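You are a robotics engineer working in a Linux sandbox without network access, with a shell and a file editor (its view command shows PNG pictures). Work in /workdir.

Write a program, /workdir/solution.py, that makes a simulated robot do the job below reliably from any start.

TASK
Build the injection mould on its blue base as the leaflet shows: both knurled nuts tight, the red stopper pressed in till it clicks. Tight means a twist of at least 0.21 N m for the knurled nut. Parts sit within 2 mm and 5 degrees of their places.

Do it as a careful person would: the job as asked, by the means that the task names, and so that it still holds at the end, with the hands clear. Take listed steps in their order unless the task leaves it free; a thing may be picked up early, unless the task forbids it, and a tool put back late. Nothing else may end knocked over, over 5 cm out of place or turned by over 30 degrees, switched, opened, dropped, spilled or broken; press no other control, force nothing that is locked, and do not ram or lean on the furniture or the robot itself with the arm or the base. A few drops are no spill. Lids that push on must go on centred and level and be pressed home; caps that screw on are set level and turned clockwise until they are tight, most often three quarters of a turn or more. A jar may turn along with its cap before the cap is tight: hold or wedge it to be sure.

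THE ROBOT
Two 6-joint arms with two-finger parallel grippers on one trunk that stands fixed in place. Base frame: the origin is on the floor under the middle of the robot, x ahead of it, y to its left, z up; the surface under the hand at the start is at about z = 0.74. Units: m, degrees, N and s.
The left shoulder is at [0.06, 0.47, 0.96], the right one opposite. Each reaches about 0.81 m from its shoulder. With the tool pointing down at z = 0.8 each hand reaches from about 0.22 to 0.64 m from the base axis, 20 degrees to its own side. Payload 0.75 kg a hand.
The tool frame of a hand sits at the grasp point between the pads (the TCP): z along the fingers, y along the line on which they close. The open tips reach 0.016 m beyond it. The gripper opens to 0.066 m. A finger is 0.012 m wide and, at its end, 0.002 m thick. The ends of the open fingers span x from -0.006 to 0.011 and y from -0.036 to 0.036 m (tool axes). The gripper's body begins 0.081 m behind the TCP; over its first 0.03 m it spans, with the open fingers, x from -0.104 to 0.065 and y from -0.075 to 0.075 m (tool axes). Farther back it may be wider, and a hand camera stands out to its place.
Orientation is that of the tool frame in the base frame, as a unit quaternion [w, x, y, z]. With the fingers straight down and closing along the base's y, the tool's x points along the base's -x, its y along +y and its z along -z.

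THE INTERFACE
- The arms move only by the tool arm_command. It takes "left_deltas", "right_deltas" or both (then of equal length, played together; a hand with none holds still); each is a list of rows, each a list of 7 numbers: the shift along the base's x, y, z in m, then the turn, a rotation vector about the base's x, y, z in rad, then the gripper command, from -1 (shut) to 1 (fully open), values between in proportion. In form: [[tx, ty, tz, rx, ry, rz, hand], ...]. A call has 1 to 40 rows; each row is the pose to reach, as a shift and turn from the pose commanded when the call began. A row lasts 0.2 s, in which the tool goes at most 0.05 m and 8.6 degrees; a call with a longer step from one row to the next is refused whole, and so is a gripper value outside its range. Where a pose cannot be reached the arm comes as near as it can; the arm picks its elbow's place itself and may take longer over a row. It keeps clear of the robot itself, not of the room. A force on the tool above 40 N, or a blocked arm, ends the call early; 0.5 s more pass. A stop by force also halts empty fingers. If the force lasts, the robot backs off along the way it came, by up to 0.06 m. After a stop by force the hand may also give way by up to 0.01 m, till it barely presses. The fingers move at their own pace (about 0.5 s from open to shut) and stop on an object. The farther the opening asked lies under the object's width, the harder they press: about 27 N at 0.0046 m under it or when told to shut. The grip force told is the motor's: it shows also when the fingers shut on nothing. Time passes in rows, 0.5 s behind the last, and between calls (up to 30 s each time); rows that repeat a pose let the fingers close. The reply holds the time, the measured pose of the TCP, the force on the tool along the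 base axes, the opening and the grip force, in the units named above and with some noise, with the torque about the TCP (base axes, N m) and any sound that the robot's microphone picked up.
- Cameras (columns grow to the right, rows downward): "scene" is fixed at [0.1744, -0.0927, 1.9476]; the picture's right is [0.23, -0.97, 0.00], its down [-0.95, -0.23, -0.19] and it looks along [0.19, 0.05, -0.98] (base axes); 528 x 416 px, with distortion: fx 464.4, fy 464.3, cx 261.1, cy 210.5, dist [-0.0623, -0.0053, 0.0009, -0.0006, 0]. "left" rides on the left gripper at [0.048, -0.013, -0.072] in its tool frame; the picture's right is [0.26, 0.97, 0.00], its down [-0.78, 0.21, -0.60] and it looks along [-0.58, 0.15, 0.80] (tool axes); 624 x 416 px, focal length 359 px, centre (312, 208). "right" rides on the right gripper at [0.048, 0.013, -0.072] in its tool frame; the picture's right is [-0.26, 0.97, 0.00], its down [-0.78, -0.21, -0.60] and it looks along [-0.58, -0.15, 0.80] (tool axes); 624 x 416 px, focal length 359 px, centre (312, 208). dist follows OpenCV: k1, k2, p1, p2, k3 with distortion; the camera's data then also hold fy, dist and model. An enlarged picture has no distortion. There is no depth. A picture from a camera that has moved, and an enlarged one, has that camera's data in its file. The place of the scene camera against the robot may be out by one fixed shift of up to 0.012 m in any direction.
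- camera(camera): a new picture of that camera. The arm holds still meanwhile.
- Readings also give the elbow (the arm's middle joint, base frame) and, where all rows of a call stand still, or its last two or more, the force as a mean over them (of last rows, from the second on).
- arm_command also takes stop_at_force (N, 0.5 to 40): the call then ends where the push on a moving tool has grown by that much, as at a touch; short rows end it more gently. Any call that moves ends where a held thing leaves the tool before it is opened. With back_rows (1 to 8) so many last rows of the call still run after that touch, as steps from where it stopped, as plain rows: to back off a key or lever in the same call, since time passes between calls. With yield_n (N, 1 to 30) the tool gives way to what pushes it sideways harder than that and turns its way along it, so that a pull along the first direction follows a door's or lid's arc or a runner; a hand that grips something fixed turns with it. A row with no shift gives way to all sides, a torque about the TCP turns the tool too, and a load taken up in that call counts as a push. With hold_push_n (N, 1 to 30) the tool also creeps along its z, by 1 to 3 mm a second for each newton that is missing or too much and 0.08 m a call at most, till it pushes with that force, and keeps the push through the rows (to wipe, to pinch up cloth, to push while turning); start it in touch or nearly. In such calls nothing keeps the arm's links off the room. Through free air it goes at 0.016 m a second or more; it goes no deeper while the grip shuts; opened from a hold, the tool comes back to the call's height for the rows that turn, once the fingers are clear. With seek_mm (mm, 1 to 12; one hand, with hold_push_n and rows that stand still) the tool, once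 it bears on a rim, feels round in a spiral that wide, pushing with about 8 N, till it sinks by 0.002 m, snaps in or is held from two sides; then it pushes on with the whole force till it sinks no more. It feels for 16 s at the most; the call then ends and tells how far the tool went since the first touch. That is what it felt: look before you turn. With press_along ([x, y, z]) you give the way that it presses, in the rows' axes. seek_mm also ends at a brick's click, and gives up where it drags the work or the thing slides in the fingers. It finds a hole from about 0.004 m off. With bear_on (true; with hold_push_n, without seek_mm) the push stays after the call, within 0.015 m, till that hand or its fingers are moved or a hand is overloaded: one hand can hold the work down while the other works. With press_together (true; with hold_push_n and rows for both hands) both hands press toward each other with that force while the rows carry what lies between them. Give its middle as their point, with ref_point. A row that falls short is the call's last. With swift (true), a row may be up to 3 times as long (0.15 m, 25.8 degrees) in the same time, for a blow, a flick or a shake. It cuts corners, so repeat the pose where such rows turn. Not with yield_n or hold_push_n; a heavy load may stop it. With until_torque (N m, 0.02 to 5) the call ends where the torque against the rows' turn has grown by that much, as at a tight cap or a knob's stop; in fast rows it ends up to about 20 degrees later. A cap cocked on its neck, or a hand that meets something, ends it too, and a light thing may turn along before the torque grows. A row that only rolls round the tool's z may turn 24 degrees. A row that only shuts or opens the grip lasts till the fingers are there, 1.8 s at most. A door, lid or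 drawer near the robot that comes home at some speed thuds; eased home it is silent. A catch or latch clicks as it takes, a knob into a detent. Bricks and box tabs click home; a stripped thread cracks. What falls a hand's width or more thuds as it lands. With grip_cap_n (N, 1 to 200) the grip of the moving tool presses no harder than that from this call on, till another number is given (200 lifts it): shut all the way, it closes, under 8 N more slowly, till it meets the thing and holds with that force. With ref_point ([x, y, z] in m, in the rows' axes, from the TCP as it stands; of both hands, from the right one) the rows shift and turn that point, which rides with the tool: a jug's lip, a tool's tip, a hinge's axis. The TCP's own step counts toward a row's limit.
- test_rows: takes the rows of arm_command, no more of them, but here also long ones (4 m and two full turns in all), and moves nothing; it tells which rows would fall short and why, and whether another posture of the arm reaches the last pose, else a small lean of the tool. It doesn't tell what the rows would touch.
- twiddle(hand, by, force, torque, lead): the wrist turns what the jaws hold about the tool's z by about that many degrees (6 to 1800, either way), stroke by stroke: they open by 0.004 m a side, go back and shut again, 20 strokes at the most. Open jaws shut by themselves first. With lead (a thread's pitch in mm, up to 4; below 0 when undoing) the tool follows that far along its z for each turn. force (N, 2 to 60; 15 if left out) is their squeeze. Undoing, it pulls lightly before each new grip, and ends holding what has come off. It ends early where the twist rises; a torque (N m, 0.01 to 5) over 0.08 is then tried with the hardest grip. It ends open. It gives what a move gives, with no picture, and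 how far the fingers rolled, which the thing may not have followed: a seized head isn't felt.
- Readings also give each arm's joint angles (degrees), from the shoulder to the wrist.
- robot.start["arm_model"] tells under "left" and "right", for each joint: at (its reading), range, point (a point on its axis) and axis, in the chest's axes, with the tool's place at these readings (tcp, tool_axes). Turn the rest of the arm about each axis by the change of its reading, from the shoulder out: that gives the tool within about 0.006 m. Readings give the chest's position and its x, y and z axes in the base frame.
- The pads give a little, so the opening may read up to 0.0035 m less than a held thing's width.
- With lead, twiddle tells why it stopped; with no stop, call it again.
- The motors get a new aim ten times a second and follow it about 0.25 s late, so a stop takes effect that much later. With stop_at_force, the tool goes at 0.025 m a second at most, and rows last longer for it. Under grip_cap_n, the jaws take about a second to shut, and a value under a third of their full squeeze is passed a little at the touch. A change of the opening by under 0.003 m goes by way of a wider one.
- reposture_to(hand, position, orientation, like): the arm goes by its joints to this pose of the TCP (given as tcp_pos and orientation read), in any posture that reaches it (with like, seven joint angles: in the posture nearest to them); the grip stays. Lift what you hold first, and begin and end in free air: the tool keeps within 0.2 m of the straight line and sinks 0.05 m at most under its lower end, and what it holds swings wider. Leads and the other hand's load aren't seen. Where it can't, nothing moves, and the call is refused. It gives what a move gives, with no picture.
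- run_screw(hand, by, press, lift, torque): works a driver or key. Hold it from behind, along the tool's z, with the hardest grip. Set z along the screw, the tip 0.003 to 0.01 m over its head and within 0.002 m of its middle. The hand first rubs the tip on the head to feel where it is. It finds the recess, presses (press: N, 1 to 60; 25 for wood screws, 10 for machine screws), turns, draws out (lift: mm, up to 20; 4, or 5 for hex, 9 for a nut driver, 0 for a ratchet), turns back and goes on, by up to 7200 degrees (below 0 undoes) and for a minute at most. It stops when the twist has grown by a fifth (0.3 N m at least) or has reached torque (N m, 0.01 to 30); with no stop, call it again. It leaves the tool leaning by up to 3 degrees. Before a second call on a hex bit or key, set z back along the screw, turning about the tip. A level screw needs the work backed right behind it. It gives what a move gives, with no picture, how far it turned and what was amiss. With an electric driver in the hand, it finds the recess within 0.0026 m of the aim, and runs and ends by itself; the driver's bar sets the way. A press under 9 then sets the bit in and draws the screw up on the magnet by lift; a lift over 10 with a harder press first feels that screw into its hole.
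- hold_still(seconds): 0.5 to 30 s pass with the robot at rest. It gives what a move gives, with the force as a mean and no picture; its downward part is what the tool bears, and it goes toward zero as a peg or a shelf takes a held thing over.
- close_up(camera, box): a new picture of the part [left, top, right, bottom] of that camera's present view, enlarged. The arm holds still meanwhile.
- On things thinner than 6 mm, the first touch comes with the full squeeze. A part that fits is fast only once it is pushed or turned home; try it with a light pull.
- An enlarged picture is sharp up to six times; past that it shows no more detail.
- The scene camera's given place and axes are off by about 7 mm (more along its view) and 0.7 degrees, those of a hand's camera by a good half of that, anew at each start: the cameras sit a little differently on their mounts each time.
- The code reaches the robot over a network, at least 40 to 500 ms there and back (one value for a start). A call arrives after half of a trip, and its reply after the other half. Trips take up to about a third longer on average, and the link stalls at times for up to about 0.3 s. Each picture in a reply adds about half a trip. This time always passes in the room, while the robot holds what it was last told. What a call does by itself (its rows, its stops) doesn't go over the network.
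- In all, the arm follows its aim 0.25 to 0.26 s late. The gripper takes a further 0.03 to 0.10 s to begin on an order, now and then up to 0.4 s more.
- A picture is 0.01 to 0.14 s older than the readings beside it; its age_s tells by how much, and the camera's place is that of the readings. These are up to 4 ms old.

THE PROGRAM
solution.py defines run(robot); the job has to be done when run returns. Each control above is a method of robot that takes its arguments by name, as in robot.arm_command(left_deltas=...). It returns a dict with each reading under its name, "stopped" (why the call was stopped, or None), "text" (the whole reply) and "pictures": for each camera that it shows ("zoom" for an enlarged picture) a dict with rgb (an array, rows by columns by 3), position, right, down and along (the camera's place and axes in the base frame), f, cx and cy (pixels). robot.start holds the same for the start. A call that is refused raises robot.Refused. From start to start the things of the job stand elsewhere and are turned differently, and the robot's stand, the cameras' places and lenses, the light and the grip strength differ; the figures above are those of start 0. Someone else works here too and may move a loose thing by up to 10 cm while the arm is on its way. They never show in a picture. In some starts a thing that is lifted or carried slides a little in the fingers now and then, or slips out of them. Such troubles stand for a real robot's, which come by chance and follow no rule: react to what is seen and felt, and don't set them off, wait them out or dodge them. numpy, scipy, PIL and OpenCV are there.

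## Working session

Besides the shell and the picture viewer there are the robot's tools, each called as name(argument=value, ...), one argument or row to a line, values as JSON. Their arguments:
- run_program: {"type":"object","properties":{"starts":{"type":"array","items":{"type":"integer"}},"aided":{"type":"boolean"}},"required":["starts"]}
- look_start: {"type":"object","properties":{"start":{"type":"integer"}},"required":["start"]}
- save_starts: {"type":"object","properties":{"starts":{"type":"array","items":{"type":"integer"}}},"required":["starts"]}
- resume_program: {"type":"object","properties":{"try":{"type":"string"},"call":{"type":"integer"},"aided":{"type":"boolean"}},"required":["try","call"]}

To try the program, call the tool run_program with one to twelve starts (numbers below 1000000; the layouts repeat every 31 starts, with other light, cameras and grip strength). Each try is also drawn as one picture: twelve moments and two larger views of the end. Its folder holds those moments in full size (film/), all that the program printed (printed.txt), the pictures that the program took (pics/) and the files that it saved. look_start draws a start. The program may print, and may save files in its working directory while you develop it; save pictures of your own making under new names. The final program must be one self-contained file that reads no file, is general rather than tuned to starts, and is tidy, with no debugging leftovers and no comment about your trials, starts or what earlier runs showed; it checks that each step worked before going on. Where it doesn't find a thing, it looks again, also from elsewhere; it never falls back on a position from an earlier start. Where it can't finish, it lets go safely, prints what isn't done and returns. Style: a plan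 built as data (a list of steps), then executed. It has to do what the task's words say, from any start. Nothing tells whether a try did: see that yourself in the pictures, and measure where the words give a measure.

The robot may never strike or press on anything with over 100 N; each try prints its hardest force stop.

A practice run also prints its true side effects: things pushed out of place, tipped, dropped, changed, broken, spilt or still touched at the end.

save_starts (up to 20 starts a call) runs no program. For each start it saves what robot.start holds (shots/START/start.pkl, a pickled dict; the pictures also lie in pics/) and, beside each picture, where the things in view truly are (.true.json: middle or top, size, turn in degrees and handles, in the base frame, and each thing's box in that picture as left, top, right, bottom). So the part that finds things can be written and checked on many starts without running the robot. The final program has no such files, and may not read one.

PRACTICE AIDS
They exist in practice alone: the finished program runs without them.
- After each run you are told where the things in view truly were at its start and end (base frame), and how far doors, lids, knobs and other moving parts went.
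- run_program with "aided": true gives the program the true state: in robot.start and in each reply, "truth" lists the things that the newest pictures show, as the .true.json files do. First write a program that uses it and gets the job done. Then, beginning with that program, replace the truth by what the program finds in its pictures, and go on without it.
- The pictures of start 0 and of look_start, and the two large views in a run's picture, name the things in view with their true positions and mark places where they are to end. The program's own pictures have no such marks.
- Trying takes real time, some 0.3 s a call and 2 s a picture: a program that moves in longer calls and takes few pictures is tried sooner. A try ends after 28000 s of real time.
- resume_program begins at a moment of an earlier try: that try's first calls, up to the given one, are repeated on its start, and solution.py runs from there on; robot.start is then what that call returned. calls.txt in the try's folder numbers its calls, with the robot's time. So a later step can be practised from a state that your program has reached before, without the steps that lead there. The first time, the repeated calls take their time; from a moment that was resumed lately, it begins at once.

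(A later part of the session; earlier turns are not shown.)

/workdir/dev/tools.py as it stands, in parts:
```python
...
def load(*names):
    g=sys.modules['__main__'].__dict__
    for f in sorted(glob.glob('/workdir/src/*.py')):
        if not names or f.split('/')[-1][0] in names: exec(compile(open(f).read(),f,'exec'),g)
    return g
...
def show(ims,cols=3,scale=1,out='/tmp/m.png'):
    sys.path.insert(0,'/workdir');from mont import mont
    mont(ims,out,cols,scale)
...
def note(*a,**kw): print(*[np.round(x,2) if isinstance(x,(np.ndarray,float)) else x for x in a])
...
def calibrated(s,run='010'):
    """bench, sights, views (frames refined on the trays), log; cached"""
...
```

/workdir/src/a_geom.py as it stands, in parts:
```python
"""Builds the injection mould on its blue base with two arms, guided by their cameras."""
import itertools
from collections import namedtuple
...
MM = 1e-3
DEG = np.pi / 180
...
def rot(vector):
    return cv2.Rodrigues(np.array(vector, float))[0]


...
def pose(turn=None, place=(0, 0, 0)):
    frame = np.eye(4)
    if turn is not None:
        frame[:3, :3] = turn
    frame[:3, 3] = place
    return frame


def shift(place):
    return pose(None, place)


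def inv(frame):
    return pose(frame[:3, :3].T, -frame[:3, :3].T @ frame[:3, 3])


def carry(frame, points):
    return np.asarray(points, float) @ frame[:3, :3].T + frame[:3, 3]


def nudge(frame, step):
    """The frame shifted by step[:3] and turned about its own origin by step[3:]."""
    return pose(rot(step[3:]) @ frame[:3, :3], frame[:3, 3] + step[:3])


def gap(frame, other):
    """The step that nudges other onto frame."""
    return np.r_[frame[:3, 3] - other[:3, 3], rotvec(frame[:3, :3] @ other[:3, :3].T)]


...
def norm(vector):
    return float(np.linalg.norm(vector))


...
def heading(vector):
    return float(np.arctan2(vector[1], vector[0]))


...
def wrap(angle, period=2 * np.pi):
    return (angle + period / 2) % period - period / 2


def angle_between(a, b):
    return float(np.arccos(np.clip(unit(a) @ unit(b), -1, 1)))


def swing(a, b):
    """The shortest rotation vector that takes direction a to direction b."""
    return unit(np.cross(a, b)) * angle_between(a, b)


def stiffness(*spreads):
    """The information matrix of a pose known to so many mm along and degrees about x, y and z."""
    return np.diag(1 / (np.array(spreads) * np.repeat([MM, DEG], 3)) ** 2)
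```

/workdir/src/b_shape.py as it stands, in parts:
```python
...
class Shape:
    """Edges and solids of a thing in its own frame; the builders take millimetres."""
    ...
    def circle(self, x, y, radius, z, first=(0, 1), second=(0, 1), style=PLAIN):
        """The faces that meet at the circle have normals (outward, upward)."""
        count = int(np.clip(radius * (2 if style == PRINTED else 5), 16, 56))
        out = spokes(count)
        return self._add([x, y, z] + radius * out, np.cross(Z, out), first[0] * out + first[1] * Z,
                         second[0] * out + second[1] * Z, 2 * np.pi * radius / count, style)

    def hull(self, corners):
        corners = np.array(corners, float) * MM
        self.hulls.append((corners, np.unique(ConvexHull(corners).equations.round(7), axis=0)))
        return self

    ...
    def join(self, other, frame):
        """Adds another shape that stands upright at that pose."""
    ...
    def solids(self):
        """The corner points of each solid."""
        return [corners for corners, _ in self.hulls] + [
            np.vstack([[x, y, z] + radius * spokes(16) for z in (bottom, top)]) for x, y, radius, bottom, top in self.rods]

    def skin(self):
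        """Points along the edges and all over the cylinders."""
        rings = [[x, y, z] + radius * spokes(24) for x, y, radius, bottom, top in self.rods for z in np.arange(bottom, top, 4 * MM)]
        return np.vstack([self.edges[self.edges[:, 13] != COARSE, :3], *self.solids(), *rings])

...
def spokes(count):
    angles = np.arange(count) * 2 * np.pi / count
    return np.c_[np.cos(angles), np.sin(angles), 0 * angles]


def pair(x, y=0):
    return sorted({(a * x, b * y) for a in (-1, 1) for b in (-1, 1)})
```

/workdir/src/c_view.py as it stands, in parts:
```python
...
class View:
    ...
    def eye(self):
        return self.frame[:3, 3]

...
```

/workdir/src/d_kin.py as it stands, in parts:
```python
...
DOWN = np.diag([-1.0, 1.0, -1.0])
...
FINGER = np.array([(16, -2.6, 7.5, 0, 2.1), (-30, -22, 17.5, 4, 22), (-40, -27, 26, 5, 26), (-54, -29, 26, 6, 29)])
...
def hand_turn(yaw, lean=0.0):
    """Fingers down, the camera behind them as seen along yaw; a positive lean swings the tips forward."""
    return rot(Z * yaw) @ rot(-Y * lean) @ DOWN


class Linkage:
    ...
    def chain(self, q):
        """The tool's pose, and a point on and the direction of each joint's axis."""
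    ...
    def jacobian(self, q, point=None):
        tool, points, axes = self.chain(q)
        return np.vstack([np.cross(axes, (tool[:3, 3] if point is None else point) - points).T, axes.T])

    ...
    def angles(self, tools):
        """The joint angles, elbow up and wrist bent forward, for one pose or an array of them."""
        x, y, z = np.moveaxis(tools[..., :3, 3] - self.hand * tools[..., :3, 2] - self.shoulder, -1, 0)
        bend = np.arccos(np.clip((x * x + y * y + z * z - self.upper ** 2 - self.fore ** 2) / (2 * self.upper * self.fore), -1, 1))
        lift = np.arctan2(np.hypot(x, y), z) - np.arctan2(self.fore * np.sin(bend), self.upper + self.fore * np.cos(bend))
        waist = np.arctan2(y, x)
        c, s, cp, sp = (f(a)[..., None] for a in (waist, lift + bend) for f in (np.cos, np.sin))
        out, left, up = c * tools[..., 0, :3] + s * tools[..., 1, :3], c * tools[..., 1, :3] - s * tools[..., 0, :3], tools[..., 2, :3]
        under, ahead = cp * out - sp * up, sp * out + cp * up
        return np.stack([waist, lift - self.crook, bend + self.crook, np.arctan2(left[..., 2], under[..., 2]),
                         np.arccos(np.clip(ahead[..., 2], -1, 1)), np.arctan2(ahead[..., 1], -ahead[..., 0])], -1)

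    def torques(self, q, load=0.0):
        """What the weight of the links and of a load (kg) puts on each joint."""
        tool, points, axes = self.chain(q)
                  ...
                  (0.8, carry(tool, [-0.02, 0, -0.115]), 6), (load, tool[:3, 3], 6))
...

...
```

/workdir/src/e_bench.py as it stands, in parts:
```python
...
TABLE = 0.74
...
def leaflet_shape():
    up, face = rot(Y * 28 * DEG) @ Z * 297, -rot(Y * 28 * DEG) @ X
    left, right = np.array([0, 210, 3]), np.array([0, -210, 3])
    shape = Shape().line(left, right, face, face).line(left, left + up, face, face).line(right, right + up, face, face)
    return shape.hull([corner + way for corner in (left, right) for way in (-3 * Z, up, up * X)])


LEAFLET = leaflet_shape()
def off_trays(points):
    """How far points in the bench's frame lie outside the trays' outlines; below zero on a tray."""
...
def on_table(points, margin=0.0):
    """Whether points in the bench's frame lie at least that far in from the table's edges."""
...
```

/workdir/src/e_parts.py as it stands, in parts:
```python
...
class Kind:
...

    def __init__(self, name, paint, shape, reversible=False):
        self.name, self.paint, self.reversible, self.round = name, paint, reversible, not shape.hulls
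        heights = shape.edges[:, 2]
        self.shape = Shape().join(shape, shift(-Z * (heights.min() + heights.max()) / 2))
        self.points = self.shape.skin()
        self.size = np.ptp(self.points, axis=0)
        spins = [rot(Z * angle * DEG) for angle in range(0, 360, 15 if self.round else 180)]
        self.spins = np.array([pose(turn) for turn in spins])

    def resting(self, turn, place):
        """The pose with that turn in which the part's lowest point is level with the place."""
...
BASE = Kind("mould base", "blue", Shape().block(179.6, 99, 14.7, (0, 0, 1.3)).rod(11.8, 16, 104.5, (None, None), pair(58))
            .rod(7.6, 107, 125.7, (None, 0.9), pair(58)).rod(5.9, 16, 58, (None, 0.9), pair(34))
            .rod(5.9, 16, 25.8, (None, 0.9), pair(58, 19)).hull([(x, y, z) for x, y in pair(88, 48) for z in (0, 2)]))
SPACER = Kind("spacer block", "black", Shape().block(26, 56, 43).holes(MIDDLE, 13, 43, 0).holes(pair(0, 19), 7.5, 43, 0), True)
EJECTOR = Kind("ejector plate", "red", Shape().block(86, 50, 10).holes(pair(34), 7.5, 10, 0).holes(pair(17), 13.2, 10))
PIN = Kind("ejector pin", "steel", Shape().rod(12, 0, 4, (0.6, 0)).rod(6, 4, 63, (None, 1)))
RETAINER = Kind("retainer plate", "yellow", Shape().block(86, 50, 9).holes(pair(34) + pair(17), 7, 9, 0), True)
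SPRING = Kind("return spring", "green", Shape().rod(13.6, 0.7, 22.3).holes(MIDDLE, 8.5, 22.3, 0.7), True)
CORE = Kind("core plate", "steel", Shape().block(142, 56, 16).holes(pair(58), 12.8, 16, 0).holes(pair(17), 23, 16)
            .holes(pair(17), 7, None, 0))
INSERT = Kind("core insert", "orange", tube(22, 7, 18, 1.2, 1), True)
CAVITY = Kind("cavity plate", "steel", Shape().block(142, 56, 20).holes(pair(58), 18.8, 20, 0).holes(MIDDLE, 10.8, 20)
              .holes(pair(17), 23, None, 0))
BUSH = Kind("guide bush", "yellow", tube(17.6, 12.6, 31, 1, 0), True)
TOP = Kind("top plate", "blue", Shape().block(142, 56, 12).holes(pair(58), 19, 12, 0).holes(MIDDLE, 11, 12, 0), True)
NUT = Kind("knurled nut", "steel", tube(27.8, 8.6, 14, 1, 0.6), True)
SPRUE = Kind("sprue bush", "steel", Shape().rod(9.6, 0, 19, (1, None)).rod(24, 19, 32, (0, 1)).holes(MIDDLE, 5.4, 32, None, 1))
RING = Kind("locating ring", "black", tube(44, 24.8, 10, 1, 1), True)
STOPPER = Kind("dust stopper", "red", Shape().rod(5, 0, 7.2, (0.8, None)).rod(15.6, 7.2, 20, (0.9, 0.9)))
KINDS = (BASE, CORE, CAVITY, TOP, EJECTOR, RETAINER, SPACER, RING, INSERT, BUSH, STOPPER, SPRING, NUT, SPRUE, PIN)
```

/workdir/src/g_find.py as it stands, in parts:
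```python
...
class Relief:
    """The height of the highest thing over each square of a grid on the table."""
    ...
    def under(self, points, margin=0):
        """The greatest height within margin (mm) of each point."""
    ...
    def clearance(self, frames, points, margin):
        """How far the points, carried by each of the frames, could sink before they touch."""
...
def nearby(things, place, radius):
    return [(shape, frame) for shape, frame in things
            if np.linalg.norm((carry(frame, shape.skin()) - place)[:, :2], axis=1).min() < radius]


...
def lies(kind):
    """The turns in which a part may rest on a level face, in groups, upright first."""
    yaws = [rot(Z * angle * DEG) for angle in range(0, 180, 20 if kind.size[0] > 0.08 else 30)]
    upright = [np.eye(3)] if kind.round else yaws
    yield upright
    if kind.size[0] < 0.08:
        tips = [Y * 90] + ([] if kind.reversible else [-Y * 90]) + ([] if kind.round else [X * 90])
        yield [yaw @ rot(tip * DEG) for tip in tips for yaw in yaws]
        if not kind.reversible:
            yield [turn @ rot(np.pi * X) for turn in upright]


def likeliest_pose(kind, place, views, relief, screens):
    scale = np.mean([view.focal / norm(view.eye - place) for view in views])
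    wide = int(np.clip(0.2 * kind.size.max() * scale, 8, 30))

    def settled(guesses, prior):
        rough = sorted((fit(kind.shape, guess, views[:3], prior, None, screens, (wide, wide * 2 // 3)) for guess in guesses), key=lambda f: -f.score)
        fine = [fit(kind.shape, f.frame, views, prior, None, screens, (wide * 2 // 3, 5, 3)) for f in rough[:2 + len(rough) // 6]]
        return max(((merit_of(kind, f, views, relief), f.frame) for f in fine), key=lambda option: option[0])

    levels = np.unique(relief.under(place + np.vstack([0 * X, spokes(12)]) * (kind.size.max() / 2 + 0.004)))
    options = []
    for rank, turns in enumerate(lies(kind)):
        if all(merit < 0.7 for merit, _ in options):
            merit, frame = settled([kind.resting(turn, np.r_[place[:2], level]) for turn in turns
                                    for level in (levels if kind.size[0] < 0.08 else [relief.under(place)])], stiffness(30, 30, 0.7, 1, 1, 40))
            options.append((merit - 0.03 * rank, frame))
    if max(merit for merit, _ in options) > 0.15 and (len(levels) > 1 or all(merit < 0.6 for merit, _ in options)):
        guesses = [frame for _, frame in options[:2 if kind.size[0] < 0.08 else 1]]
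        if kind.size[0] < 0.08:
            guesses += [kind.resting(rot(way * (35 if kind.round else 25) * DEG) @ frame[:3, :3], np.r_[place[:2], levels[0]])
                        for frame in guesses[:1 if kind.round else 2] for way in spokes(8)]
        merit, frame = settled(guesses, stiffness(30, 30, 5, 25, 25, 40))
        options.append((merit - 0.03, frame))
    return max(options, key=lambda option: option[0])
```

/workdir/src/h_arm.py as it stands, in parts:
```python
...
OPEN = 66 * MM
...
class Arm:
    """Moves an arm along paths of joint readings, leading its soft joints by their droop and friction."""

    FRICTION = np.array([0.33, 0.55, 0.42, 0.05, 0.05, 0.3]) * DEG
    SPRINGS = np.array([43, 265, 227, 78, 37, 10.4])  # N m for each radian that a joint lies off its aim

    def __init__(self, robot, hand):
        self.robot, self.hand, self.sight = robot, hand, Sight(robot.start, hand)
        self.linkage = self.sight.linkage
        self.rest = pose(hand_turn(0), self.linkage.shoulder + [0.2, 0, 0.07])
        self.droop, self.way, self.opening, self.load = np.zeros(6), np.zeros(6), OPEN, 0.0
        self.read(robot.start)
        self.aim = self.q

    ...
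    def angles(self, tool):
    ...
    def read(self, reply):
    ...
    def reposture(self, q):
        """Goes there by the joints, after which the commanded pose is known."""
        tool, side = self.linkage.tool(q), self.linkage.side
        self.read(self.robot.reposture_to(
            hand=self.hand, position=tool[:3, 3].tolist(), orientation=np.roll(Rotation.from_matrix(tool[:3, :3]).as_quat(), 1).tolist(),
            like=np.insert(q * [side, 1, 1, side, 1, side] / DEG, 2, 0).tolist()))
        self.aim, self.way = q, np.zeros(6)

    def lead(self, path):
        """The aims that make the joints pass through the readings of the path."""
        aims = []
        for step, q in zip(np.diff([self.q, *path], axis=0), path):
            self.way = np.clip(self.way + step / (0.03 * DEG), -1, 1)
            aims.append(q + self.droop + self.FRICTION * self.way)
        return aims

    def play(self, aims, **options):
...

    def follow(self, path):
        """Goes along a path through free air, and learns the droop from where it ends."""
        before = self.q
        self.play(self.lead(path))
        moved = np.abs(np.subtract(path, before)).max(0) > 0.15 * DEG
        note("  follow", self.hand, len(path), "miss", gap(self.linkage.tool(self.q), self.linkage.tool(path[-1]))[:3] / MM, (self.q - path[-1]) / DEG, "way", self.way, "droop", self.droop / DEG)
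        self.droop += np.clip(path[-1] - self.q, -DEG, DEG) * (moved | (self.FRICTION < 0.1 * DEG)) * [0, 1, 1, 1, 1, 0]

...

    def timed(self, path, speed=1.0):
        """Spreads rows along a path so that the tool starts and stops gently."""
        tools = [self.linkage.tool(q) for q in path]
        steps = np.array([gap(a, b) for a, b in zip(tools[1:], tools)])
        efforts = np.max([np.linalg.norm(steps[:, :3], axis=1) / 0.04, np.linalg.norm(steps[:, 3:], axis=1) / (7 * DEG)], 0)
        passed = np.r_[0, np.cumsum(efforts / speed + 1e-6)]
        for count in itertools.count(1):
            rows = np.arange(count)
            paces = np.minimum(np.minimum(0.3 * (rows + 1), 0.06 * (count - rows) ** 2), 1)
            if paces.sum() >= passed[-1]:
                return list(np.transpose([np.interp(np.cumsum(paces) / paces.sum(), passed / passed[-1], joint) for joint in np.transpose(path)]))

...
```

```bash
cd /workdir && python3 - <<'E'
def sub(f,a,b):
    s=open(f).read();assert s.count(a)==1,(f,a,s.count(a));open(f,'w').write(s.replace(a,b))
sub('src/d_kin.py',"(2 * self.upper * self.fore), -1, 1))","(2 * self.upper * self.fore), -1, 0.965))")
sub('src/d_kin.py',"""for one pose or an array of them.""","""for one pose or an array of them, or for as near as the arm reaches.""")
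sub('src/e_bench.py',"""    return shape.hull([corner + way for corner in (left, right) for way in (-3 * Z, up, up * X)])
""","""    for shares in zip(np.arange(6) / 6, np.arange(1, 7) / 6):
        shape.hull([(corner + share * up) * [1, 1, raised] for corner in (left, right) for share in shares for raised in (0, 1)])
    return shape
""")
sub('src/g_find.py',"""    return [(shape, frame) for shape, frame in things
            if np.linalg.norm((carry(frame, shape.skin()) - place)[:, :2], axis=1).min() < radius]""",
"""    return [(shape, frame) for shape, frame in things
            if ((carry(frame, np.vstack(shape.solids())) - place) @ spokes(16).T).min(0).max() < radius]""")
sub('src/e_parts.py',"""    def __init__(self, name, paint, shape, reversible=False):
        self.name, self.paint, self.reversible, self.round = name, paint, reversible, not shape.hulls""",
"""    def __init__(self, name, paint, shape, reversible=False, mass=0.0):
        self.name, self.paint, self.reversible, self.mass, self.round = name, paint, reversible, mass, not shape.hulls""")
sub('src/e_parts.py',"""        spins = [rot(Z * angle * DEG) for angle in range(0, 360, 15 if self.round else 180)]
        self.spins = np.array([pose(turn) for turn in spins])
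""","""        self.plate = self.size[0] > 0.08
        self.spins = np.array([pose(rot(Z * angle * DEG)) for angle in range(0, 360, 15 if self.round else 180)])
        self.flips = np.array([np.eye(4), pose(rot(np.pi * X))][:1 + reversible])

    def like(self, frame, other):
        \"\"\"Of the poses in which the part looks as it does at frame, the one nearest to the other pose.\"\"\"
        frames = (frame @ self.flips[:, None] @ self.spins).reshape(-1, 4, 4)
        frame = frames[(frames[:, :3, :3] * other[:3, :3]).sum((1, 2)).argmax()]
        return pose(rot(swing(other[:3, 2], frame[:3, 2])) @ other[:3, :3], frame[:3, 3]) if self.round else frame
""")
s=open('src/g_find.py').read()
s=s.replace("20 if kind.size[0] > 0.08 else 30","20 if kind.plate else 30").replace("if kind.size[0] < 0.08:","if not kind.plate:").replace("(levels if kind.size[0] < 0.08 else [relief.under(place)])","([relief.under(place)] if kind.plate else levels)").replace("2 if kind.size[0] < 0.08 else 1","1 if kind.plate else 2")
open('src/g_find.py','w').write(s)

sub('src/h_arm.py',"np.array([0.33, 0.55, 0.42, 0.05, 0.05, 0.3]) * DEG","np.array([0.3, 0.53, 0.42, 0.06, 0.04, 0.24]) * DEG")
sub('src/h_arm.py',"""    def lead(self, path):
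        \"\"\"The aims that make the joints pass through the readings of the path.\"\"\"
        aims = []
        for step, q in zip(np.diff([self.q, *path], axis=0), path):
            self.way = np.clip(self.way + step / (0.03 * DEG), -1, 1)
            aims.append(q + self.droop + self.FRICTION * self.way)
        return aims
""","""    def lead(self, path):
        \"\"\"The aims that make the joints pass through the readings of the path, and a last one to settle on.\"\"\"
        aims = [q + self.trim + self.FRICTION * np.sign(step) - 0.68 * self.linkage.torques(q, self.load / 0.68) / self.SPRINGS
                for step, q in zip(np.diff([self.q, *path], axis=0).round(6), path)]
        return aims + aims[-1:]
""")
sub('src/h_arm.py',"self.droop, self.way, self.opening, self.load = np.zeros(6), np.zeros(6), OPEN, 0.0","self.trim, self.opening, self.load = np.zeros(6), OPEN, 0.0")
sub('src/h_arm.py',"self.aim, self.way = q, np.zeros(6)","self.aim = q")
s=open('src/h_arm.py').read()
a=s.index("    def follow(");b=s.index("    def timed(")
s=s[:a]+'''    def follow(self, path, free=True):
        """Goes along a path; where it ends in free air, the miss trims later aims."""
        moved = np.abs(path[-1] - self.q) > self.FRICTION
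        self.play(self.lead(path))
        note("    follow", self.hand, len(path), "miss", (gap(self.linkage.tool(self.q), self.linkage.tool(path[-1]))[:3] / MM).round(1), (self.q - path[-1]) / DEG, "trim", self.trim[1:5] / DEG, "F", self.reply[self.hand + "_ft_force"], "w %.1f" % (self.width / MM))
        if free:
            self.trim += np.clip(path[-1] - self.q, -DEG, DEG) * np.where(moved, [0, 0.5, 0.4, 0.2, 0.2, 0], 0)

    def line(self, start, end):
        """The readings along the straight way between two poses."""
        return np.array([self.angles(nudge(start, share * gap(end, start))) for share in np.linspace(0, 1, 9)])

    def glide(self, goal, speed=0.5, free=True):
        """Goes straight to a pose. Sticky joints that need hardly move are left at rest, and the wrist makes up for them."""
        path = self.line(self.tool, goal)
        idle = np.abs(path - self.q).max(0) < np.array([0.13, 0, 0.4, 0, 0, 0.25]) * DEG
        weighted = np.sqrt(stiffness(0.1, 0.1, 0.3, 1, 1, 1)) @ self.linkage.jacobian(path[-1])
        path[:, ~idle] += (path - self.q)[:, idle] @ (np.linalg.pinv(weighted[:, ~idle]) @ weighted[:, idle]).T
        path[:, idle] = self.q[idle]
        self.follow(self.timed(path, speed), free)

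'''+s[b:]
open('src/h_arm.py','w').write(s)
E
cat > src/i_plan.py <<'E'


# ---------------------------------------------------------------- planning grasps and ways

PLAY = 10 * MM     # how much wider than a part the fingers open for it
REGRASP = 2.5      # the cost of putting a part down and taking it up again
NEVER = 1e3        # the cost of what cannot be done

Grasps = namedtuple("Grasps", "poses girths costs")
Station = namedtuple("Station", "frames rise cost")  # equal poses of a part, how far it must rise from there, and a cost
Move = namedtuple("Move", "arm girth pick target place")


def box_skin(ranges, step):
    grid = np.stack(np.meshgrid(*[np.linspace(a, b, int((b - a) / step) + 2) for a, b in ranges]), -1).reshape(-1, len(ranges))
    return grid[np.isclose(grid[:, :, None], ranges).any((1, 2))]


@functools.lru_cache(None)
def body_points(side):
    """Points on the gripper behind its fingers: rail, camera and its stalk, motor, bracket and wrist."""
    camera = side * 14.5 + np.array([-13, 13])
    boxes = (((-24, 18), (-77, 77), (-100, -72)), ((40, 66), camera, (-93, -67)), ((18, 40), camera / 2, (-95, -76)),
             ((-42, 15), (-25, 25), (-140, -87)), ((-125, -60), (-35, 35), (-150, -97)), ((-60, 35), (-40, 40), (-230, -140)))
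    return np.vstack([box_skin(box, 10 if box[2][1] > -90 else 14) for box in boxes]) * MM


@functools.lru_cache(None)
def finger_points(girth):
    """Points on the space that the fingers sweep as they close on a part."""
    sections, points = np.vstack([FINGER, (-75, -22, 18, 8, 30)])[::-1], []
    for z in (*range(16, -10, -3), *range(-12, -75, -7)):
        back, front, inner, outer = (np.interp(z, sections[:, 0], column) for column in sections.T[1:])
        ring = box_skin(((back, front), (girth / 2 / MM + inner + 1, (girth + PLAY) / 2 / MM + outer)), 6)
        points += [np.c_[ring * [1, side], np.full(len(ring), z)] for side in (-1, 1)]
    return np.vstack(points) * MM


def grasp(point, lean, behind=4 * MM, pad=2.5 * MM):
    """The tool's pose with the point between its pads, that far behind their tips."""
    return pose(hand_turn(0, lean), point) @ shift((-pad, 0, behind - 16 * MM))


@functools.lru_cache(None)
def grasps_of(kind):
    """The ways to hold a part across its y axis, and a spacer block across its x axis too."""
    bottom, top = kind.shape.rods[-1][3:] if kind.round else np.array([-0.5, 0.5]) * kind.size[2]
    sides = [(0, 2 * kind.shape.rods[-1][2] if kind.round else kind.size[1])] + [(90, kind.size[0])] * (kind is SPACER)
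    leans = np.arange(-45, 46, 5) if kind.plate else np.arange(-180, 180, 7.5)
    depths = [(depth, behind) for depth, behind in ((3, 2), (3.5, 3.5), (5.5, 4), (8, 2), (8, 4), (12, 4), (20, 4)) if depth * MM < 0.52 * (top - bottom)]
    found = []
    for (turn, girth), lean, (depth, behind), aside in itertools.product(sides, leans, depths, (0, -8, 8, -16, 16, -22, 22)[:7 if kind.plate else 1]):
        point = (aside * MM, 0, top - depth * MM if abs(lean) <= 90 else bottom + depth * MM)
        found.append((pose(rot(Z * turn * DEG)) @ grasp(point, lean * DEG, behind * MM), round(girth, 4),
                      5 / (depth + behind) + abs(aside) * (0.01 + 0.15 * kind.mass) + 0.3 * (girth > 0.03)))
    return Grasps(*map(np.array, zip(*found)))


def tool_costs(arm, tools, girths, rise, relief=None):
    """How awkward each of these poses of the tool is for the arm, and, given the relief, how tight."""
    linkage = arm.linkage
    q = linkage.angles(tools) - linkage.errors[:6]
    slack = np.minimum(linkage.slack(tools), linkage.slack(shift(Z * rise) @ tools))
    lean, skewed = np.arccos(np.clip(-tools[..., 2, 2], -1, 1)), np.abs(tools[..., 2, 1])
    possible = ((q > linkage.limits[:, 0] + 8 * DEG) & (q < linkage.limits[:, 1] - 8 * DEG)).all(-1) & (q[..., 4] > 25 * DEG)
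    possible &= (slack > 0.006) & (lean < 62 * DEG) & (skewed < 0.5)
    costs = np.where(possible, 0.6 * lean + 3 * skewed + 0.012 / np.maximum(linkage.slack(tools), 0.006) + 0.12 * np.abs(q[..., 5]), NEVER)
    for girth in np.unique(girths) if relief else ():
        chosen = possible & (girths == girth)
        for points, margin, least, cost in ((finger_points(girth), 1.5, 0.7 * MM, NEVER), (body_points(linkage.side), 4, 3 * MM, NEVER),
                                            (finger_points(girth), 6, 0, 0.6), (body_points(linkage.side), 12, 8 * MM, 0.5)):
            costs[chosen] += cost * (relief.clearance(tools[chosen], points, margin) < least)
            chosen &= costs < NEVER
    return costs


def route(arms, kind, stations, goals, relief):
    """The first move on the cheapest way of a part from the first station to one of the goals, or None."""
    grasps = grasps_of(kind)

    def rate(station, relief=None):
        tools = (station.frames[:, None] @ kind.spins).reshape(-1, 1, 4, 4) @ grasps.poses
        return tools, np.array([tool_costs(arm, tools, grasps.girths, station.rise, relief) for arm in arms]) + (grasps.costs + station.cost) / 2

    checked = {0: rate(stations[0], relief)}
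    costs = np.array([(checked.get(k) or rate(station))[1].min(1).ravel() for k, station in enumerate(stations)])
    while True:
        totals, ways, options = np.r_[0, np.full(len(stations) - 1, NEVER)], [[0]] * len(stations), []
        for _ in range(4):
            taken = totals[:, None] + costs
            brought = taken.min(0) + costs + REGRASP
            totals, ways = brought.min(1), [ways[before] + [k] for k, before in enumerate(taken.argmin(0)[brought.argmin(1)])]
            options += [(totals[goal], ways[goal]) for goal in goals]
        total, way = min(options, default=(NEVER, []))
        if total >= NEVER:
            return None
        if all(k in checked for k in way):
            arm, index = divmod((costs[0] + costs[way[1]]).argmin(), len(grasps.costs))
            pick, place = (tools[own[arm, :, index].argmin(), index] for tools, own in (checked[0], checked[way[1]]))
            note("  route", kind.name, way, total, arms[arm].hand, "lean %d %d" % tuple(angle_between(t[:3, 2], -Z) / DEG for t in (pick, place)), "slack %d %d" % tuple(arms[arm].linkage.slack(t) / MM for t in (pick, place)), "roll %d %d" % tuple(arms[arm].angles(t)[5] / DEG for t in (pick, place)), "tip", carry(grasps.poses[index], [0.0025, 0, 0.016]) / MM, "checked", len(checked), len(stations))
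            return Move(arms[arm], grasps.girths[index], pick, way[1], place)
        for k in set(way) - set(checked):
            checked[k] = rate(stations[k], relief)
            costs[k] = checked[k][1].min(1).ravel()


def free_stations(kind, bench, relief):
    """Places where the part could rest on the table or a tray, near either arm and between them."""
    places = np.stack(np.mgrid[0.24:0.66:0.015, -0.56:0.62:0.015, 0:1], -1).reshape(-1, 3)
    places[:, 2] = relief.under(places)
    places = places[(relief.under(places, 12) < TABLE + 0.01) & on_table(carry(inv(bench), places), 0.02 + kind.size.max() / 2)]
    stations = []
    for turn in itertools.chain(*lies(kind)):
        footprint = places[:, None] + box_skin([(-size / 2 - 0.004, size / 2 + 0.004) for size in kind.size], 0.012) @ turn.T
        lowest = relief.under(footprint).min(1) + MM
        costs = NEVER * (relief.under(footprint, 8).max(1) > lowest) + 0.7 * (relief.under(footprint, 24).max(1) > TABLE + 0.01)
        unsteady = kind in (SPRUE, STOPPER) and turn[2, 2] > 0.5
        for anchor in ((0.42, 0.27), (0.42, -0.27), (0.36, 0.1), (0.36, -0.1), (0.42, 0.04), (0.42, -0.04)):
            best = (costs + 8 * np.linalg.norm((places[:, :2] - anchor) * [0.6, 1], axis=1)).argmin()
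            if costs[best] < NEVER:
                stations.append(Station(kind.resting(turn, places[best])[None], 0.03, costs[best] + 1.5 * unsteady))
                costs[best] = NEVER
    return stations


def way_to(arm, goal, relief, cargo=np.zeros((0, 3))):
    """The rows that take the tool up, across just clear of all that is in the way, and down to the goal."""
    points = np.vstack([body_points(arm.linkage.side), finger_points(round(arm.width, 3)), finger_points(round(arm.opening, 3)), cargo])
    shares = np.linspace(0, 1, 41)
    direct = np.array([arm.sight.tool(q, arm.load) for q in arm.q + shares[:, None] * (arm.angles(goal) - arm.q)])
    inward = (arm.linkage.shoulder - direct[:, :3, 3]) * [1, 1, 0] * np.minimum(4 * np.minimum(shares, 1 - shares), 1)[:, None]
    options = []
    for detour in (0, 0.08, 0.16, 0.28):
        tools = direct.copy()
        tools[:, :3, 3] += detour * inward
        need = np.maximum(0.018 - relief.clearance(tools, points, 18), 0)
        lift = np.minimum(np.maximum.accumulate(need), np.maximum.accumulate(need[::-1])[::-1])
        passed = np.r_[0, np.cumsum([norm(gap(a, b) * [1, 1, 0, 0.3, 0.3, 0.3]) for a, b in zip(tools[1:], tools)])]
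        lift = (lift - 0.6 * np.maximum(np.abs(passed - passed[:, None]) - 0.02, 0)).max(1)
        tools[:, 2, 3] += lift
        options.append((lift.max() + 0.25 * detour, tools))
    tools = min(options, key=lambda option: option[0])[1]
    legs = [(arm.line(arm.tool, tools[0]), 0.7), ([arm.angles(tool) for tool in tools], 1.0), (arm.line(tools[-1], goal), 0.6)]
    return [q for leg, speed in legs if np.ptp(leg, axis=0).max() > 0.2 * DEG for q in arm.timed(leg, speed)] or [arm.angles(goal)]
E
sed -i 's/^import itertools/import functools\nimport itertools/' src/a_geom.py
cat > src/j_scene.py <<'E'


# ---------------------------------------------------------------- what is known of the bench

class Part:
    def __init__(self, kind, frame):
        self.kind, self.frame = kind, frame


class Scene:
    """The fixed things, the mould as far as it is built, and the loose parts."""

    def __init__(self, bench, leaflet):
        trays, holders = Shape(), Shape()
        trays.hulls, holders.rods = bench.trays.hulls, bench.trays.rods
        self.bench, self.floors, self.fixtures = bench, [(trays, np.eye(4))], [(holders, np.eye(4)), (LEAFLET, leaflet)]
        self.base = None   # the pose of the mould's base
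        self.fitted = []   # parts, with their poses against the base
        self.loose = []

    def mould(self, but=()):
        shape = Shape().join(BASE.shape, np.eye(4))
        for part in self.fitted:
            if part not in but:
                shape.join(part.kind.shape, part.frame)
        return shape

    def things(self, but=()):
        mould = [] if self.base is None else [(self.mould(), self.base)]
        return self.fixtures + mould + [(part.kind.shape, part.frame) for part in self.loose if part not in but]

    def relief(self, but=(), also=()):
        return Relief(self.floors + self.things(but) + list(also))

    def lane(self, site):
        """The floor that the base sweeps on its way to a site, with a margin, as a tall thing."""
        corners = np.array([(x, y, z) for x, y in pair(0.104, 0.064) for z in (-0.06, -0.04)])
        return Shape().hull(np.vstack([carry(frame, corners) for frame in (self.base, site)]) / MM), np.eye(4)

    def in_lane(self, site):
        planes = self.lane(site)[0].hulls[0][1]
        planes = planes[np.abs(planes[:, 2]) < 0.5]
        return [part for part in self.loose if (carry(part.frame, part.kind.points) @ planes[:, :3].T + planes[:, 3]).max(1).min() < 0]

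    def site_cost(self, arms, site):
        """How awkward it is to build at a site: the plates that go deep and both nuts need an upright hand."""
        total = 0
        for x, z, favoured, weight in ((0, 0.1, 0, 3), (-0.058, 0.145, 1, 1), (0.058, 0.145, 1, 1)):
            tool = pose(DOWN, np.r_[carry(site, x * X)[:2], TABLE + z])
            total += weight * min(0.015 / max(arm.linkage.slack(tool) - 0.004, 1e-4) + 0.7 * (k != favoured) for k, arm in enumerate(arms))
        return total

    def best_site(self, arms):
        """Where between the trays the mould is best built; its own pose if it does well there."""
        corners, sites = np.array([(x, y, 0) for x, y in pair(0.09, 0.05)]), []
        for x, y, yaw in itertools.product(np.arange(-0.145, 0.02, 0.012), np.arange(-0.03, 0.031, 0.01), (-102, -96, -90, -84, -78)):
            local = pose(rot(Z * yaw * DEG), (x, y, self.base[2, 3] - TABLE))
            if off_trays(carry(local, corners)).min() > 0.009 and on_table(carry(local, corners), 0.012).all():
                sites.append(BASE.like(self.bench.frame @ local, self.base))
        options = [(self.site_cost(arms, site) + 0.3 + 0.15 * len(self.in_lane(site)) + norm(gap(site, self.base)), site)
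                   for site in sorted(sites, key=lambda site: self.site_cost(arms, site))[:60]]
        return min([(self.site_cost(arms, self.base), self.base)] + options, key=lambda option: option[0])[1]
E
cat > src/k_steps.py <<'E'


# ---------------------------------------------------------------- the leaflet's steps

class Seat(namedtuple("Seat", "kind x z gates mates")):
    """Where a part belongs (mm along the mould, and of its underside over the table), the heights at which it
    has to slip over or into something on its way down, and the kind of part whose place it must follow."""

    @property
    def frame(self):
        return self.kind.resting(np.eye(3), np.array([self.x * MM, 0, self.z * MM + BASE.points[:, 2].min()]))


SEATS = [
    Seat(SPACER, -58, 16, (126, 105, 26), None), Seat(SPACER, 58, 16, (126, 105, 26), None),
    Seat(EJECTOR, 0, 16, (59,), None),
    Seat(PIN, -17, 22, (26,), EJECTOR), Seat(PIN, 17, 22, (26,), EJECTOR),
    Seat(RETAINER, 0, 26, (85, 59), PIN),
    Seat(SPRING, -34, 35, (58,), None), Seat(SPRING, 34, 35, (58,), None),
    Seat(CORE, 0, 59, (126, 105, 85), None),
    Seat(INSERT, -17, 67, (85, 75), CORE), Seat(INSERT, 17, 67, (85, 75), CORE),
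    Seat(CAVITY, 0, 75, (126, 85), INSERT),
    Seat(BUSH, -58, 75, (126, 105, 95), None), Seat(BUSH, 58, 75, (126, 105, 95), None),
    Seat(TOP, 0, 95, (126, 106), None),
    Seat(NUT, -58, 107, (126,), None), Seat(NUT, 58, 107, (126,), None),
    Seat(SPRUE, 0, 88, (107, 95), TOP),
    Seat(RING, 0, 107, (120,), SPRUE),
    Seat(STOPPER, 0, 113, (120,), SPRUE),
]
E
cat >> dev/tools.py <<'E'
def scene_of(s):
    g=sys.modules['__main__'].__dict__;run='010' if s<12 else '011'
    b,S,V,log=calibrated(s,run)
    class R: start=log[0][2]
    A=[g['Arm'](R,h) for h in('left','right')]
    for a,x in zip(A,S): a.sight,a.linkage=x,x.linkage;a.q=a.aim=a.angles(a.rest)
    sc=g['Scene'](b,g['find_leaflet'](V,b.frame));K={k.name:k for k in g['KINDS']}
    for n,f,m in pickle.load(open(f'/workdir/runs/{run}_start{s}/found.pkl','rb')):
        if n=='mould base': sc.base=K[n].resting(g['rot']([0,0,g['heading'](f[:3,0])]),np.r_[f[:2,3],.74])
        else: sc.loose.append(g['Part'](K[n],f))
    sc.loose+=[g['Part'](g['PIN'],g['PIN'].resting(np.eye(3),p)) for p in b.pins]
    return A,sc
E
cat > dev/plantest.py <<'E'
import sys;sys.path.insert(0,'dev')
from tools import *
load();V=len(sys.argv)==2
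if not V: note=lambda *a,**k:0
for s in map(int,sys.argv[1:]):
    A,sc=scene_of(s);t0=time.time();site=sc.best_site(A);out=[]
    for p in sc.in_lane(site):
        R=sc.relief([p]);st=[Station(p.frame[None],.03,0)]+free_stations(p.kind,sc.bench.frame,sc.relief([p],[sc.lane(site)]))
        m=route(A,p.kind,st,range(1,len(st)),R);out.append('clear '+p.kind.name[:6]+(' FAIL' if m is None else ''))
        if m: p.frame=st[m.target].frames[0]
    print(s,'base',sc.base[:2,3],'%.1f'%sc.site_cost(A,sc.base),'->',site[:2,3],'%d %.1f'%(heading(site[:3,0])/DEG,sc.site_cost(A,site)),end=' ');sc.base=site
    for seat in SEATS:
        p=[p for p in sc.loose if p.kind is seat.kind][0];R=sc.relief([p]);n=0
        while 1:
            st=[Station(p.frame[None],.03,0),Station(sc.base@seat.frame@p.kind.flips,(seat.gates[0]+8-seat.z)*MM,0)]
            m=route(A,p.kind,st,[1],R)
            if m is None:
                st+=free_stations(p.kind,sc.bench.frame,R);m=route(A,p.kind,st,[1],R)
            n+=1
            if m is None or m.target==1 or n>4: break
            p.frame=st[m.target].frames[0]
        if n>1 or m is None: out.append('%s%d %s'%(p.kind.name,seat.x,n if m else 'FAIL'))
        sc.loose.remove(p);sc.fitted.append(Part(p.kind,seat.frame))
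    print('%.0fs'%(time.time()-t0),' | '.join(out),flush=True)
E
export OMP_NUM_THREADS=1; python3 dev/plantest.py 1
```

```text
  route ejector plate [0, 45] 4.14 left lean 2 9 slack 169 217 roll 32 2 tip [-21.39   0.    -1.95] checked 2 55
  route spacer block [0, 13] 3.13 left lean 0 7 slack 91 269 roll 54 2 tip [ 0.    0.52 -2.47] checked 2 109
  route spacer block [0, 26] 3.12 right lean 0 0 slack 74 213 roll 70 -13 tip [ 0.   0.  -2.5] checked 2 109
1 base [ 0.516 -0.008] 750.0 -> [0.337 0.009] 90 1.8   route spacer block [0, 1] 4.02 left lean 7 7 slack 243 37 roll -100 31 tip [0.52 0.   9.53] checked 2 2
  route spacer block [0, 1] 4.12 right lean 14 14 slack 224 46 roll 100 -33 tip [1.04 0.   9.64] checked 2 2
  route ejector pin [0, 1] 3.08 left lean 7 7 slack 218 75 roll 0 0 tip [0.52 0.   6.53] checked 2 2
  route ejector pin [0, 1] 2.95 left lean 0 0 slack 168 76 roll 6 2 tip [0.  0.  6.5] checked 2 2
  route retainer plate [0, 1] 4.62 left lean 0 0 slack 215 51 roll -42 30 tip [16.   0.  -2.5] checked 2 2
  route return spring [0, 1] 4.95 left lean 14 14 slack 30 86 roll -140 -141 tip [-1.04  0.   -1.06] checked 2 2
  route return spring [0, 1] 4.73 left lean 15 14 slack 48 46 roll 155 28 tip [-1.04  0.   -1.06] checked 2 2
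  route core plate [0, 1] 4.19 left lean 10 9 slack 31 93 roll 70 36 tip [ 0.69  0.   -3.94] checked 2 2
  route core insert [0, 1] 3.63 left lean 0 0 slack 98 45 roll 1 0 tip [0.  0.  0.8] checked 2 2
  route core insert [0, 1] 4.59 left lean 30 29 slack 51 166 roll 0 66 tip [1.   0.   3.07] checked 2 2
  route cavity plate [0, 1] 3.76 right lean 0 0 slack 201 45 roll -56 -29 tip [ 0.  0. -2.] checked 2 2
  route guide bush [0, 1] 4.59 right lean 21 22 slack 56 173 roll 3 -6 tip [1.34 0.   7.77] checked 2 2
  route guide bush [0, 1] 4.7 right lean 22 22 slack 52 75 roll 8 3 tip [1.34 0.   7.77] checked 2 2
  route top plate [0, 1] 3.97 right lean 0 0 slack 72 42 roll -62 -29 tip [ 0.   0.  -3.5] checked 2 2
  route knurled nut [0, 1] 3.26 right lean 0 0 slack 199 88 roll -2 -3 tip [ 0.   0.  -3.5] checked 2 2
  route knurled nut [0, 1] 3.79 right lean 14 14 slack 242 45 roll -50 3 tip [ 1.04  0.   -3.36] checked 2 2
  route sprue bush [0, 1] 3.38 right lean 0 0 slack 279 40 roll 4 0 tip [0.  0.  5.5] checked 2 2
  route locating ring [0, 1] 4.17 right lean 0 14 slack 318 95 roll -147 0 tip [ 0.91  0.   -2.88] checked 2 2
  route dust stopper [0, 1] 3.4 right lean 0 0 slack 303 37 roll 6 0 tip [ 0.   0.  -0.4] checked 2 2
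8s clear ejecto | clear spacer | clear spacer | ejector plate0 FAIL
```

```bash
cd /workdir && python3 - <<'E'
def sub(f,a,b):
    s=open(f).read();assert s.count(a)==1,(f,a,s.count(a));open(f,'w').write(s.replace(a,b))
sub('src/k_steps.py',"""BASE.points[:, 2].min()]))
""","""BASE.points[:, 2].min()]))

    def stations(self, base):
        \"\"\"The seat, and places just over it from which a part that is well guided slides home by itself.\"\"\"
        return [Station(shift(Z * short * MM) @ base @ self.frame @ self.kind.flips, (self.gates[0] + 8 - self.z - short) * MM, 0.4 * short)
                for short in (0, 3, 6, 9) if short <= max(0, self.gates[-1] - self.z - 15)]
""")
s=open('dev/plantest.py').read()
s=s.replace("st=[Station(p.frame[None],.03,0),Station(sc.base@seat.frame@p.kind.flips,(seat.gates[0]+8-seat.z)*MM,0)]","st=[Station(p.frame[None],.03,0)]+seat.stations(sc.base);G=range(1,len(st))").replace("st,[1],R","st,G,R").replace("m.target==1","m.target in G").replace("        if n>1 or","        if m and m.target>1: out.append('%s+%d'%(p.kind.name[:3],m.target*3-3))\n        if n>1 or").replace("'clear '+p.kind.name[:6]","'c'+p.kind.name[:2]")
open('dev/plantest.py','w').write(s)
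open('dev/sub.py','w').write('''def sub(f,a,b):
    f=f if '/' in f else __import__('glob').glob('/workdir/src/'+f+'*')[0]
    s=open(f).read();assert s.count(a)==1,(f,a,s.count(a));open(f,'w').write(s.replace(a,b))
def between(f,a,b,new):
    f=f if '/' in f else __import__('glob').glob('/workdir/src/'+f+'*')[0]
    s=open(f).read();assert s.count(a)==1,(f,a,s.count(a));i=s.index(a);j=s.index(b,i+1) if b else len(s);open(f,'w').write(s[:i]+new+s[j:])
''')
E
export OMP_NUM_THREADS=1; (python3 dev/plantest.py $(seq 0 11) & python3 dev/plantest.py $(seq 12 23); wait) | sort -n
```

```text
0 base [ 0.516 -0.028] 750.0 -> [0.334 0.003] 89 1.9 9s cej | csp | eje+6
1 base [ 0.516 -0.008] 750.0 -> [0.337 0.009] 90 1.8 10s cej | csp | csp | eje+6
2 base [ 0.569 -0.033] 750.0 -> [0.392 0.006] 90 2.9 9s cej | csp | csp | cgu | eje+6 | ret+6 | core plate0 FAIL
3 base [ 0.521 -0.024] 750.0 -> [0.347 0.005] 90 2.0 11s cgu | cgu | eje+6 | return spring34 2
4 base [ 0.546 -0.129] 168.0 -> [ 0.408 -0.121] 84 3.0 11s csp | spacer block-58 2 | spacer block58 2 | eje+6 | ejector plate0 2 | retainer plate0 3 | return spring-34 2 | ret+6 | core plate0 FAIL | top plate0 FAIL
5 base [ 0.484 -0.077] 154.9 -> [ 0.352 -0.104] 96 2.8 10s csp | spacer block-58 2 | eje+6 | ejector plate0 2 | retainer plate0 2 | ret+3
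6 base [ 0.5   -0.069] 177.7 -> [ 0.35  -0.106] 95 2.7 10s cej | spacer block-58 2 | eje+6 | retainer plate0 2 | return spring-34 2 | ret+3 | locating ring0 FAIL
7 base [ 0.527 -0.134] 154.6 -> [ 0.34  -0.153] 90 2.6 11s spacer block-58 2 | eje+6 | ejector plate0 2 | retainer plate0 2 | return spring-34 2 | ret+3 | core plate0 FAIL
8 base [ 0.513 -0.028] 750.0 -> [0.341 0.011] 90 1.8 8s csp | eje+6 | ret+6
9 base [ 0.547 -0.043] 750.0 -> [0.391 0.003] 89 3.1 9s csp | csp FAIL | cgu | spacer block58 2 | eje+6 | ret+6 | core plate0 FAIL | top plate0 FAIL
10 base [0.563 0.031] 750.0 -> [0.391 0.042] 89 2.2 7s csp | eje+6 | core plate0 FAIL | top plate0 FAIL
11 base [ 0.514 -0.01 ] 750.0 -> [ 0.332 -0.003] 90 1.9 11s cej | cgu | cre | eje+6 | guide bush-58 2
12 base [ 0.503 -0.005] 750.0 -> [0.354 0.006] 84 2.0 9s cej | csp | eje+6
13 base [ 0.518 -0.032] 750.0 -> [0.338 0.005] 89 1.9 13s csp | cco | cgu | cre | eje+6 | return spring-34 3
14 base [0.51  0.058] 601.8 -> [0.342 0.045] 89 1.6 8s csp | eje+6
15 base [0.44  0.012] 37.3 -> [0.306 0.053] 83 1.4 13s cej | csp | cre | eje+6 | return spring34 3 | cavity plate0 FAIL
16 base [0.56  0.028] 750.0 -> [0.398 0.04 ] 89 2.4 9s csp | csp | eje+6 | return spring-34 2 | core plate0 FAIL | core insert-17 FAIL | core insert17 FAIL | guide bush58 FAIL | top plate0 FAIL
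17 base [ 0.443 -0.137] 3.1 -> [ 0.443 -0.137] 90 3.1 10s eje+6 | ejector plate0 2 | retainer plate0 2 | return spring-34 2 | ret+6 | core insert-17 2
18 base [0.56  0.022] 750.0 -> [0.397 0.024] 89 2.5 9s cco | cgu | cre | eje+6 | core plate0 FAIL | top plate0 FAIL
19 base [ 0.548 -0.063] 750.0 -> [ 0.388 -0.103] 90 2.9 11s cca | cej | csp | eje+6 | ejector plate0 2 | retainer plate0 3 | return spring-34 2 | ret+3 | core plate0 FAIL | core insert-17 FAIL | top plate0 FAIL
20 base [ 0.571 -0.084] 750.0 -> [ 0.392 -0.106] 89 2.9 12s cej | cre | csp | spacer block-58 2 | eje+6 | retainer plate0 3 | return spring-34 2 | core plate0 FAIL | core insert17 FAIL | top plate0 FAIL | locating ring0 FAIL | dust stopper0 2
21 base [0.464 0.007] 454.8 -> [0.293 0.037] 89 1.4 11s cre | eje+6 | core insert17 2 | sprue bush0 2
22 base [ 0.489 -0.026] 601.1 -> [0.341 0.007] 90 1.9 8s csp | eje+6
23 base [ 0.449 -0.086] 153.2 -> [ 0.296 -0.048] 89 2.0 14s cej | csp | cgu | eje+6 | return spring34 2 | guide bush-58 2
```

```bash
cd /workdir && cat > /tmp/t.py <<'E'
import sys;sys.path.insert(0,'dev')
from tools import *
load();ims=[]
K={k.name:k for k in KINDS}
for s,names in {2:'core plate',4:'core plate,top plate',6:'locating ring',7:'core plate',9:'spacer block,core plate,top plate',10:'core plate,top plate',15:'cavity plate',16:'core plate,core insert,guide bush,top plate',18:'core plate,top plate',19:'core plate,core insert,top plate',20:'core plate,core insert,top plate,locating ring'}.items():
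    A,sc=scene_of(s);im=np.dstack([np.clip((sc.relief().heights-.74)*4000+60,0,255).astype(np.uint8)]*3)
    for p in sc.loose:
        if p.kind.name not in names: continue
        g=grasps_of(p.kind);tools=(p.frame@p.kind.spins)[:,None]@g.poses
        a=min(A,key=lambda a:norm(a.linkage.shoulder-p.frame[:3,3]));r=(p.frame[:3,3]-a.linkage.shoulder)*[1,1,0]
        n=[(tool_costs(a,tools,g.girths,.03,R)<NEVER).sum() for R in (None,sc.relief(sc.loose),sc.relief([p]))]
        if n[2]==0:
            print(s,p.kind.name,a.hand,'r %.3f'%norm(r),'off radial %d'%abs(wrap(heading(p.frame[:3,0])-heading(r),np.pi)/DEG),'tilt %d'%(angle_between(p.frame[:3,2],Z)/DEG),'z %.0f'%(p.frame[2,3]/MM-740),*n)
            c=(p.frame[:2,3]-Relief.CORNER)/Relief.STEP;cv2.circle(im,(int(c[1]),int(c[0])),8,(255,0,0),-1)
    for a in A:
        c=(a.linkage.shoulder[:2]-Relief.CORNER)/Relief.STEP;cv2.circle(im,(int(c[1]),int(c[0])),int(.6/Relief.STEP),(0,255,0),2)
    im=np.ascontiguousarray(im[560:160:-1,950:100:-1]);cv2.putText(im,str(s),(5,40),0,1.5,(255,255,0),2);ims.append(im)
show(ims,3,.6)
E
python3 /tmp/t.py
```

```text
2 core plate left r 0.638 off radial 70 tilt 0 z 16 0 0 0
4 core plate left r 0.695 off radial 57 tilt 0 z 16 0 0 0
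4 top plate right r 0.605 off radial 78 tilt 0 z 14 0 0 0
6 locating ring right r 0.698 off radial 20 tilt 0 z 5 0 0 0
7 core plate left r 0.645 off radial 54 tilt 0 z 17 0 0 0
9 core plate left r 0.648 off radial 65 tilt 0 z 16 0 0 0
9 top plate right r 0.374 off radial 4 tilt 0 z 6 231 0 0
10 core plate left r 0.628 off radial 69 tilt 0 z 16 0 0 0
10 top plate right r 0.660 off radial 66 tilt 0 z 14 0 0 0
15 cavity plate right r 0.598 off radial 69 tilt 8 z 14 0 0 0
16 core plate left r 0.596 off radial 82 tilt 0 z 16 0 0 0
16 top plate right r 0.693 off radial 77 tilt 5 z 11 0 0 0
16 core insert left r 0.709 off radial 3 tilt 0 z 9 0 0 0
16 core insert left r 0.705 off radial 6 tilt 0 z 9 0 0 0
16 guide bush right r 0.733 off radial 27 tilt 0 z 16 0 0 0
18 core plate left r 0.632 off radial 70 tilt 0 z 16 0 0 0
18 top plate right r 0.698 off radial 32 tilt 4 z 12 0 0 0
19 core plate left r 0.661 off radial 61 tilt 0 z 16 0 0 0
19 top plate right r 0.652 off radial 79 tilt 9 z 12 0 0 0
19 core insert left r 0.712 off radial 35 tilt 0 z 9 0 0 0
20 core plate left r 0.671 off radial 61 tilt 0 z 16 0 0 0
20 top plate right r 0.610 off radial 73 tilt 0 z 14 0 0 0
20 locating ring right r 0.719 off radial 0 tilt 0 z 5 0 0 0
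20 core insert left r 0.707 off radial 22 tilt 0 z 9 0 0 0
```

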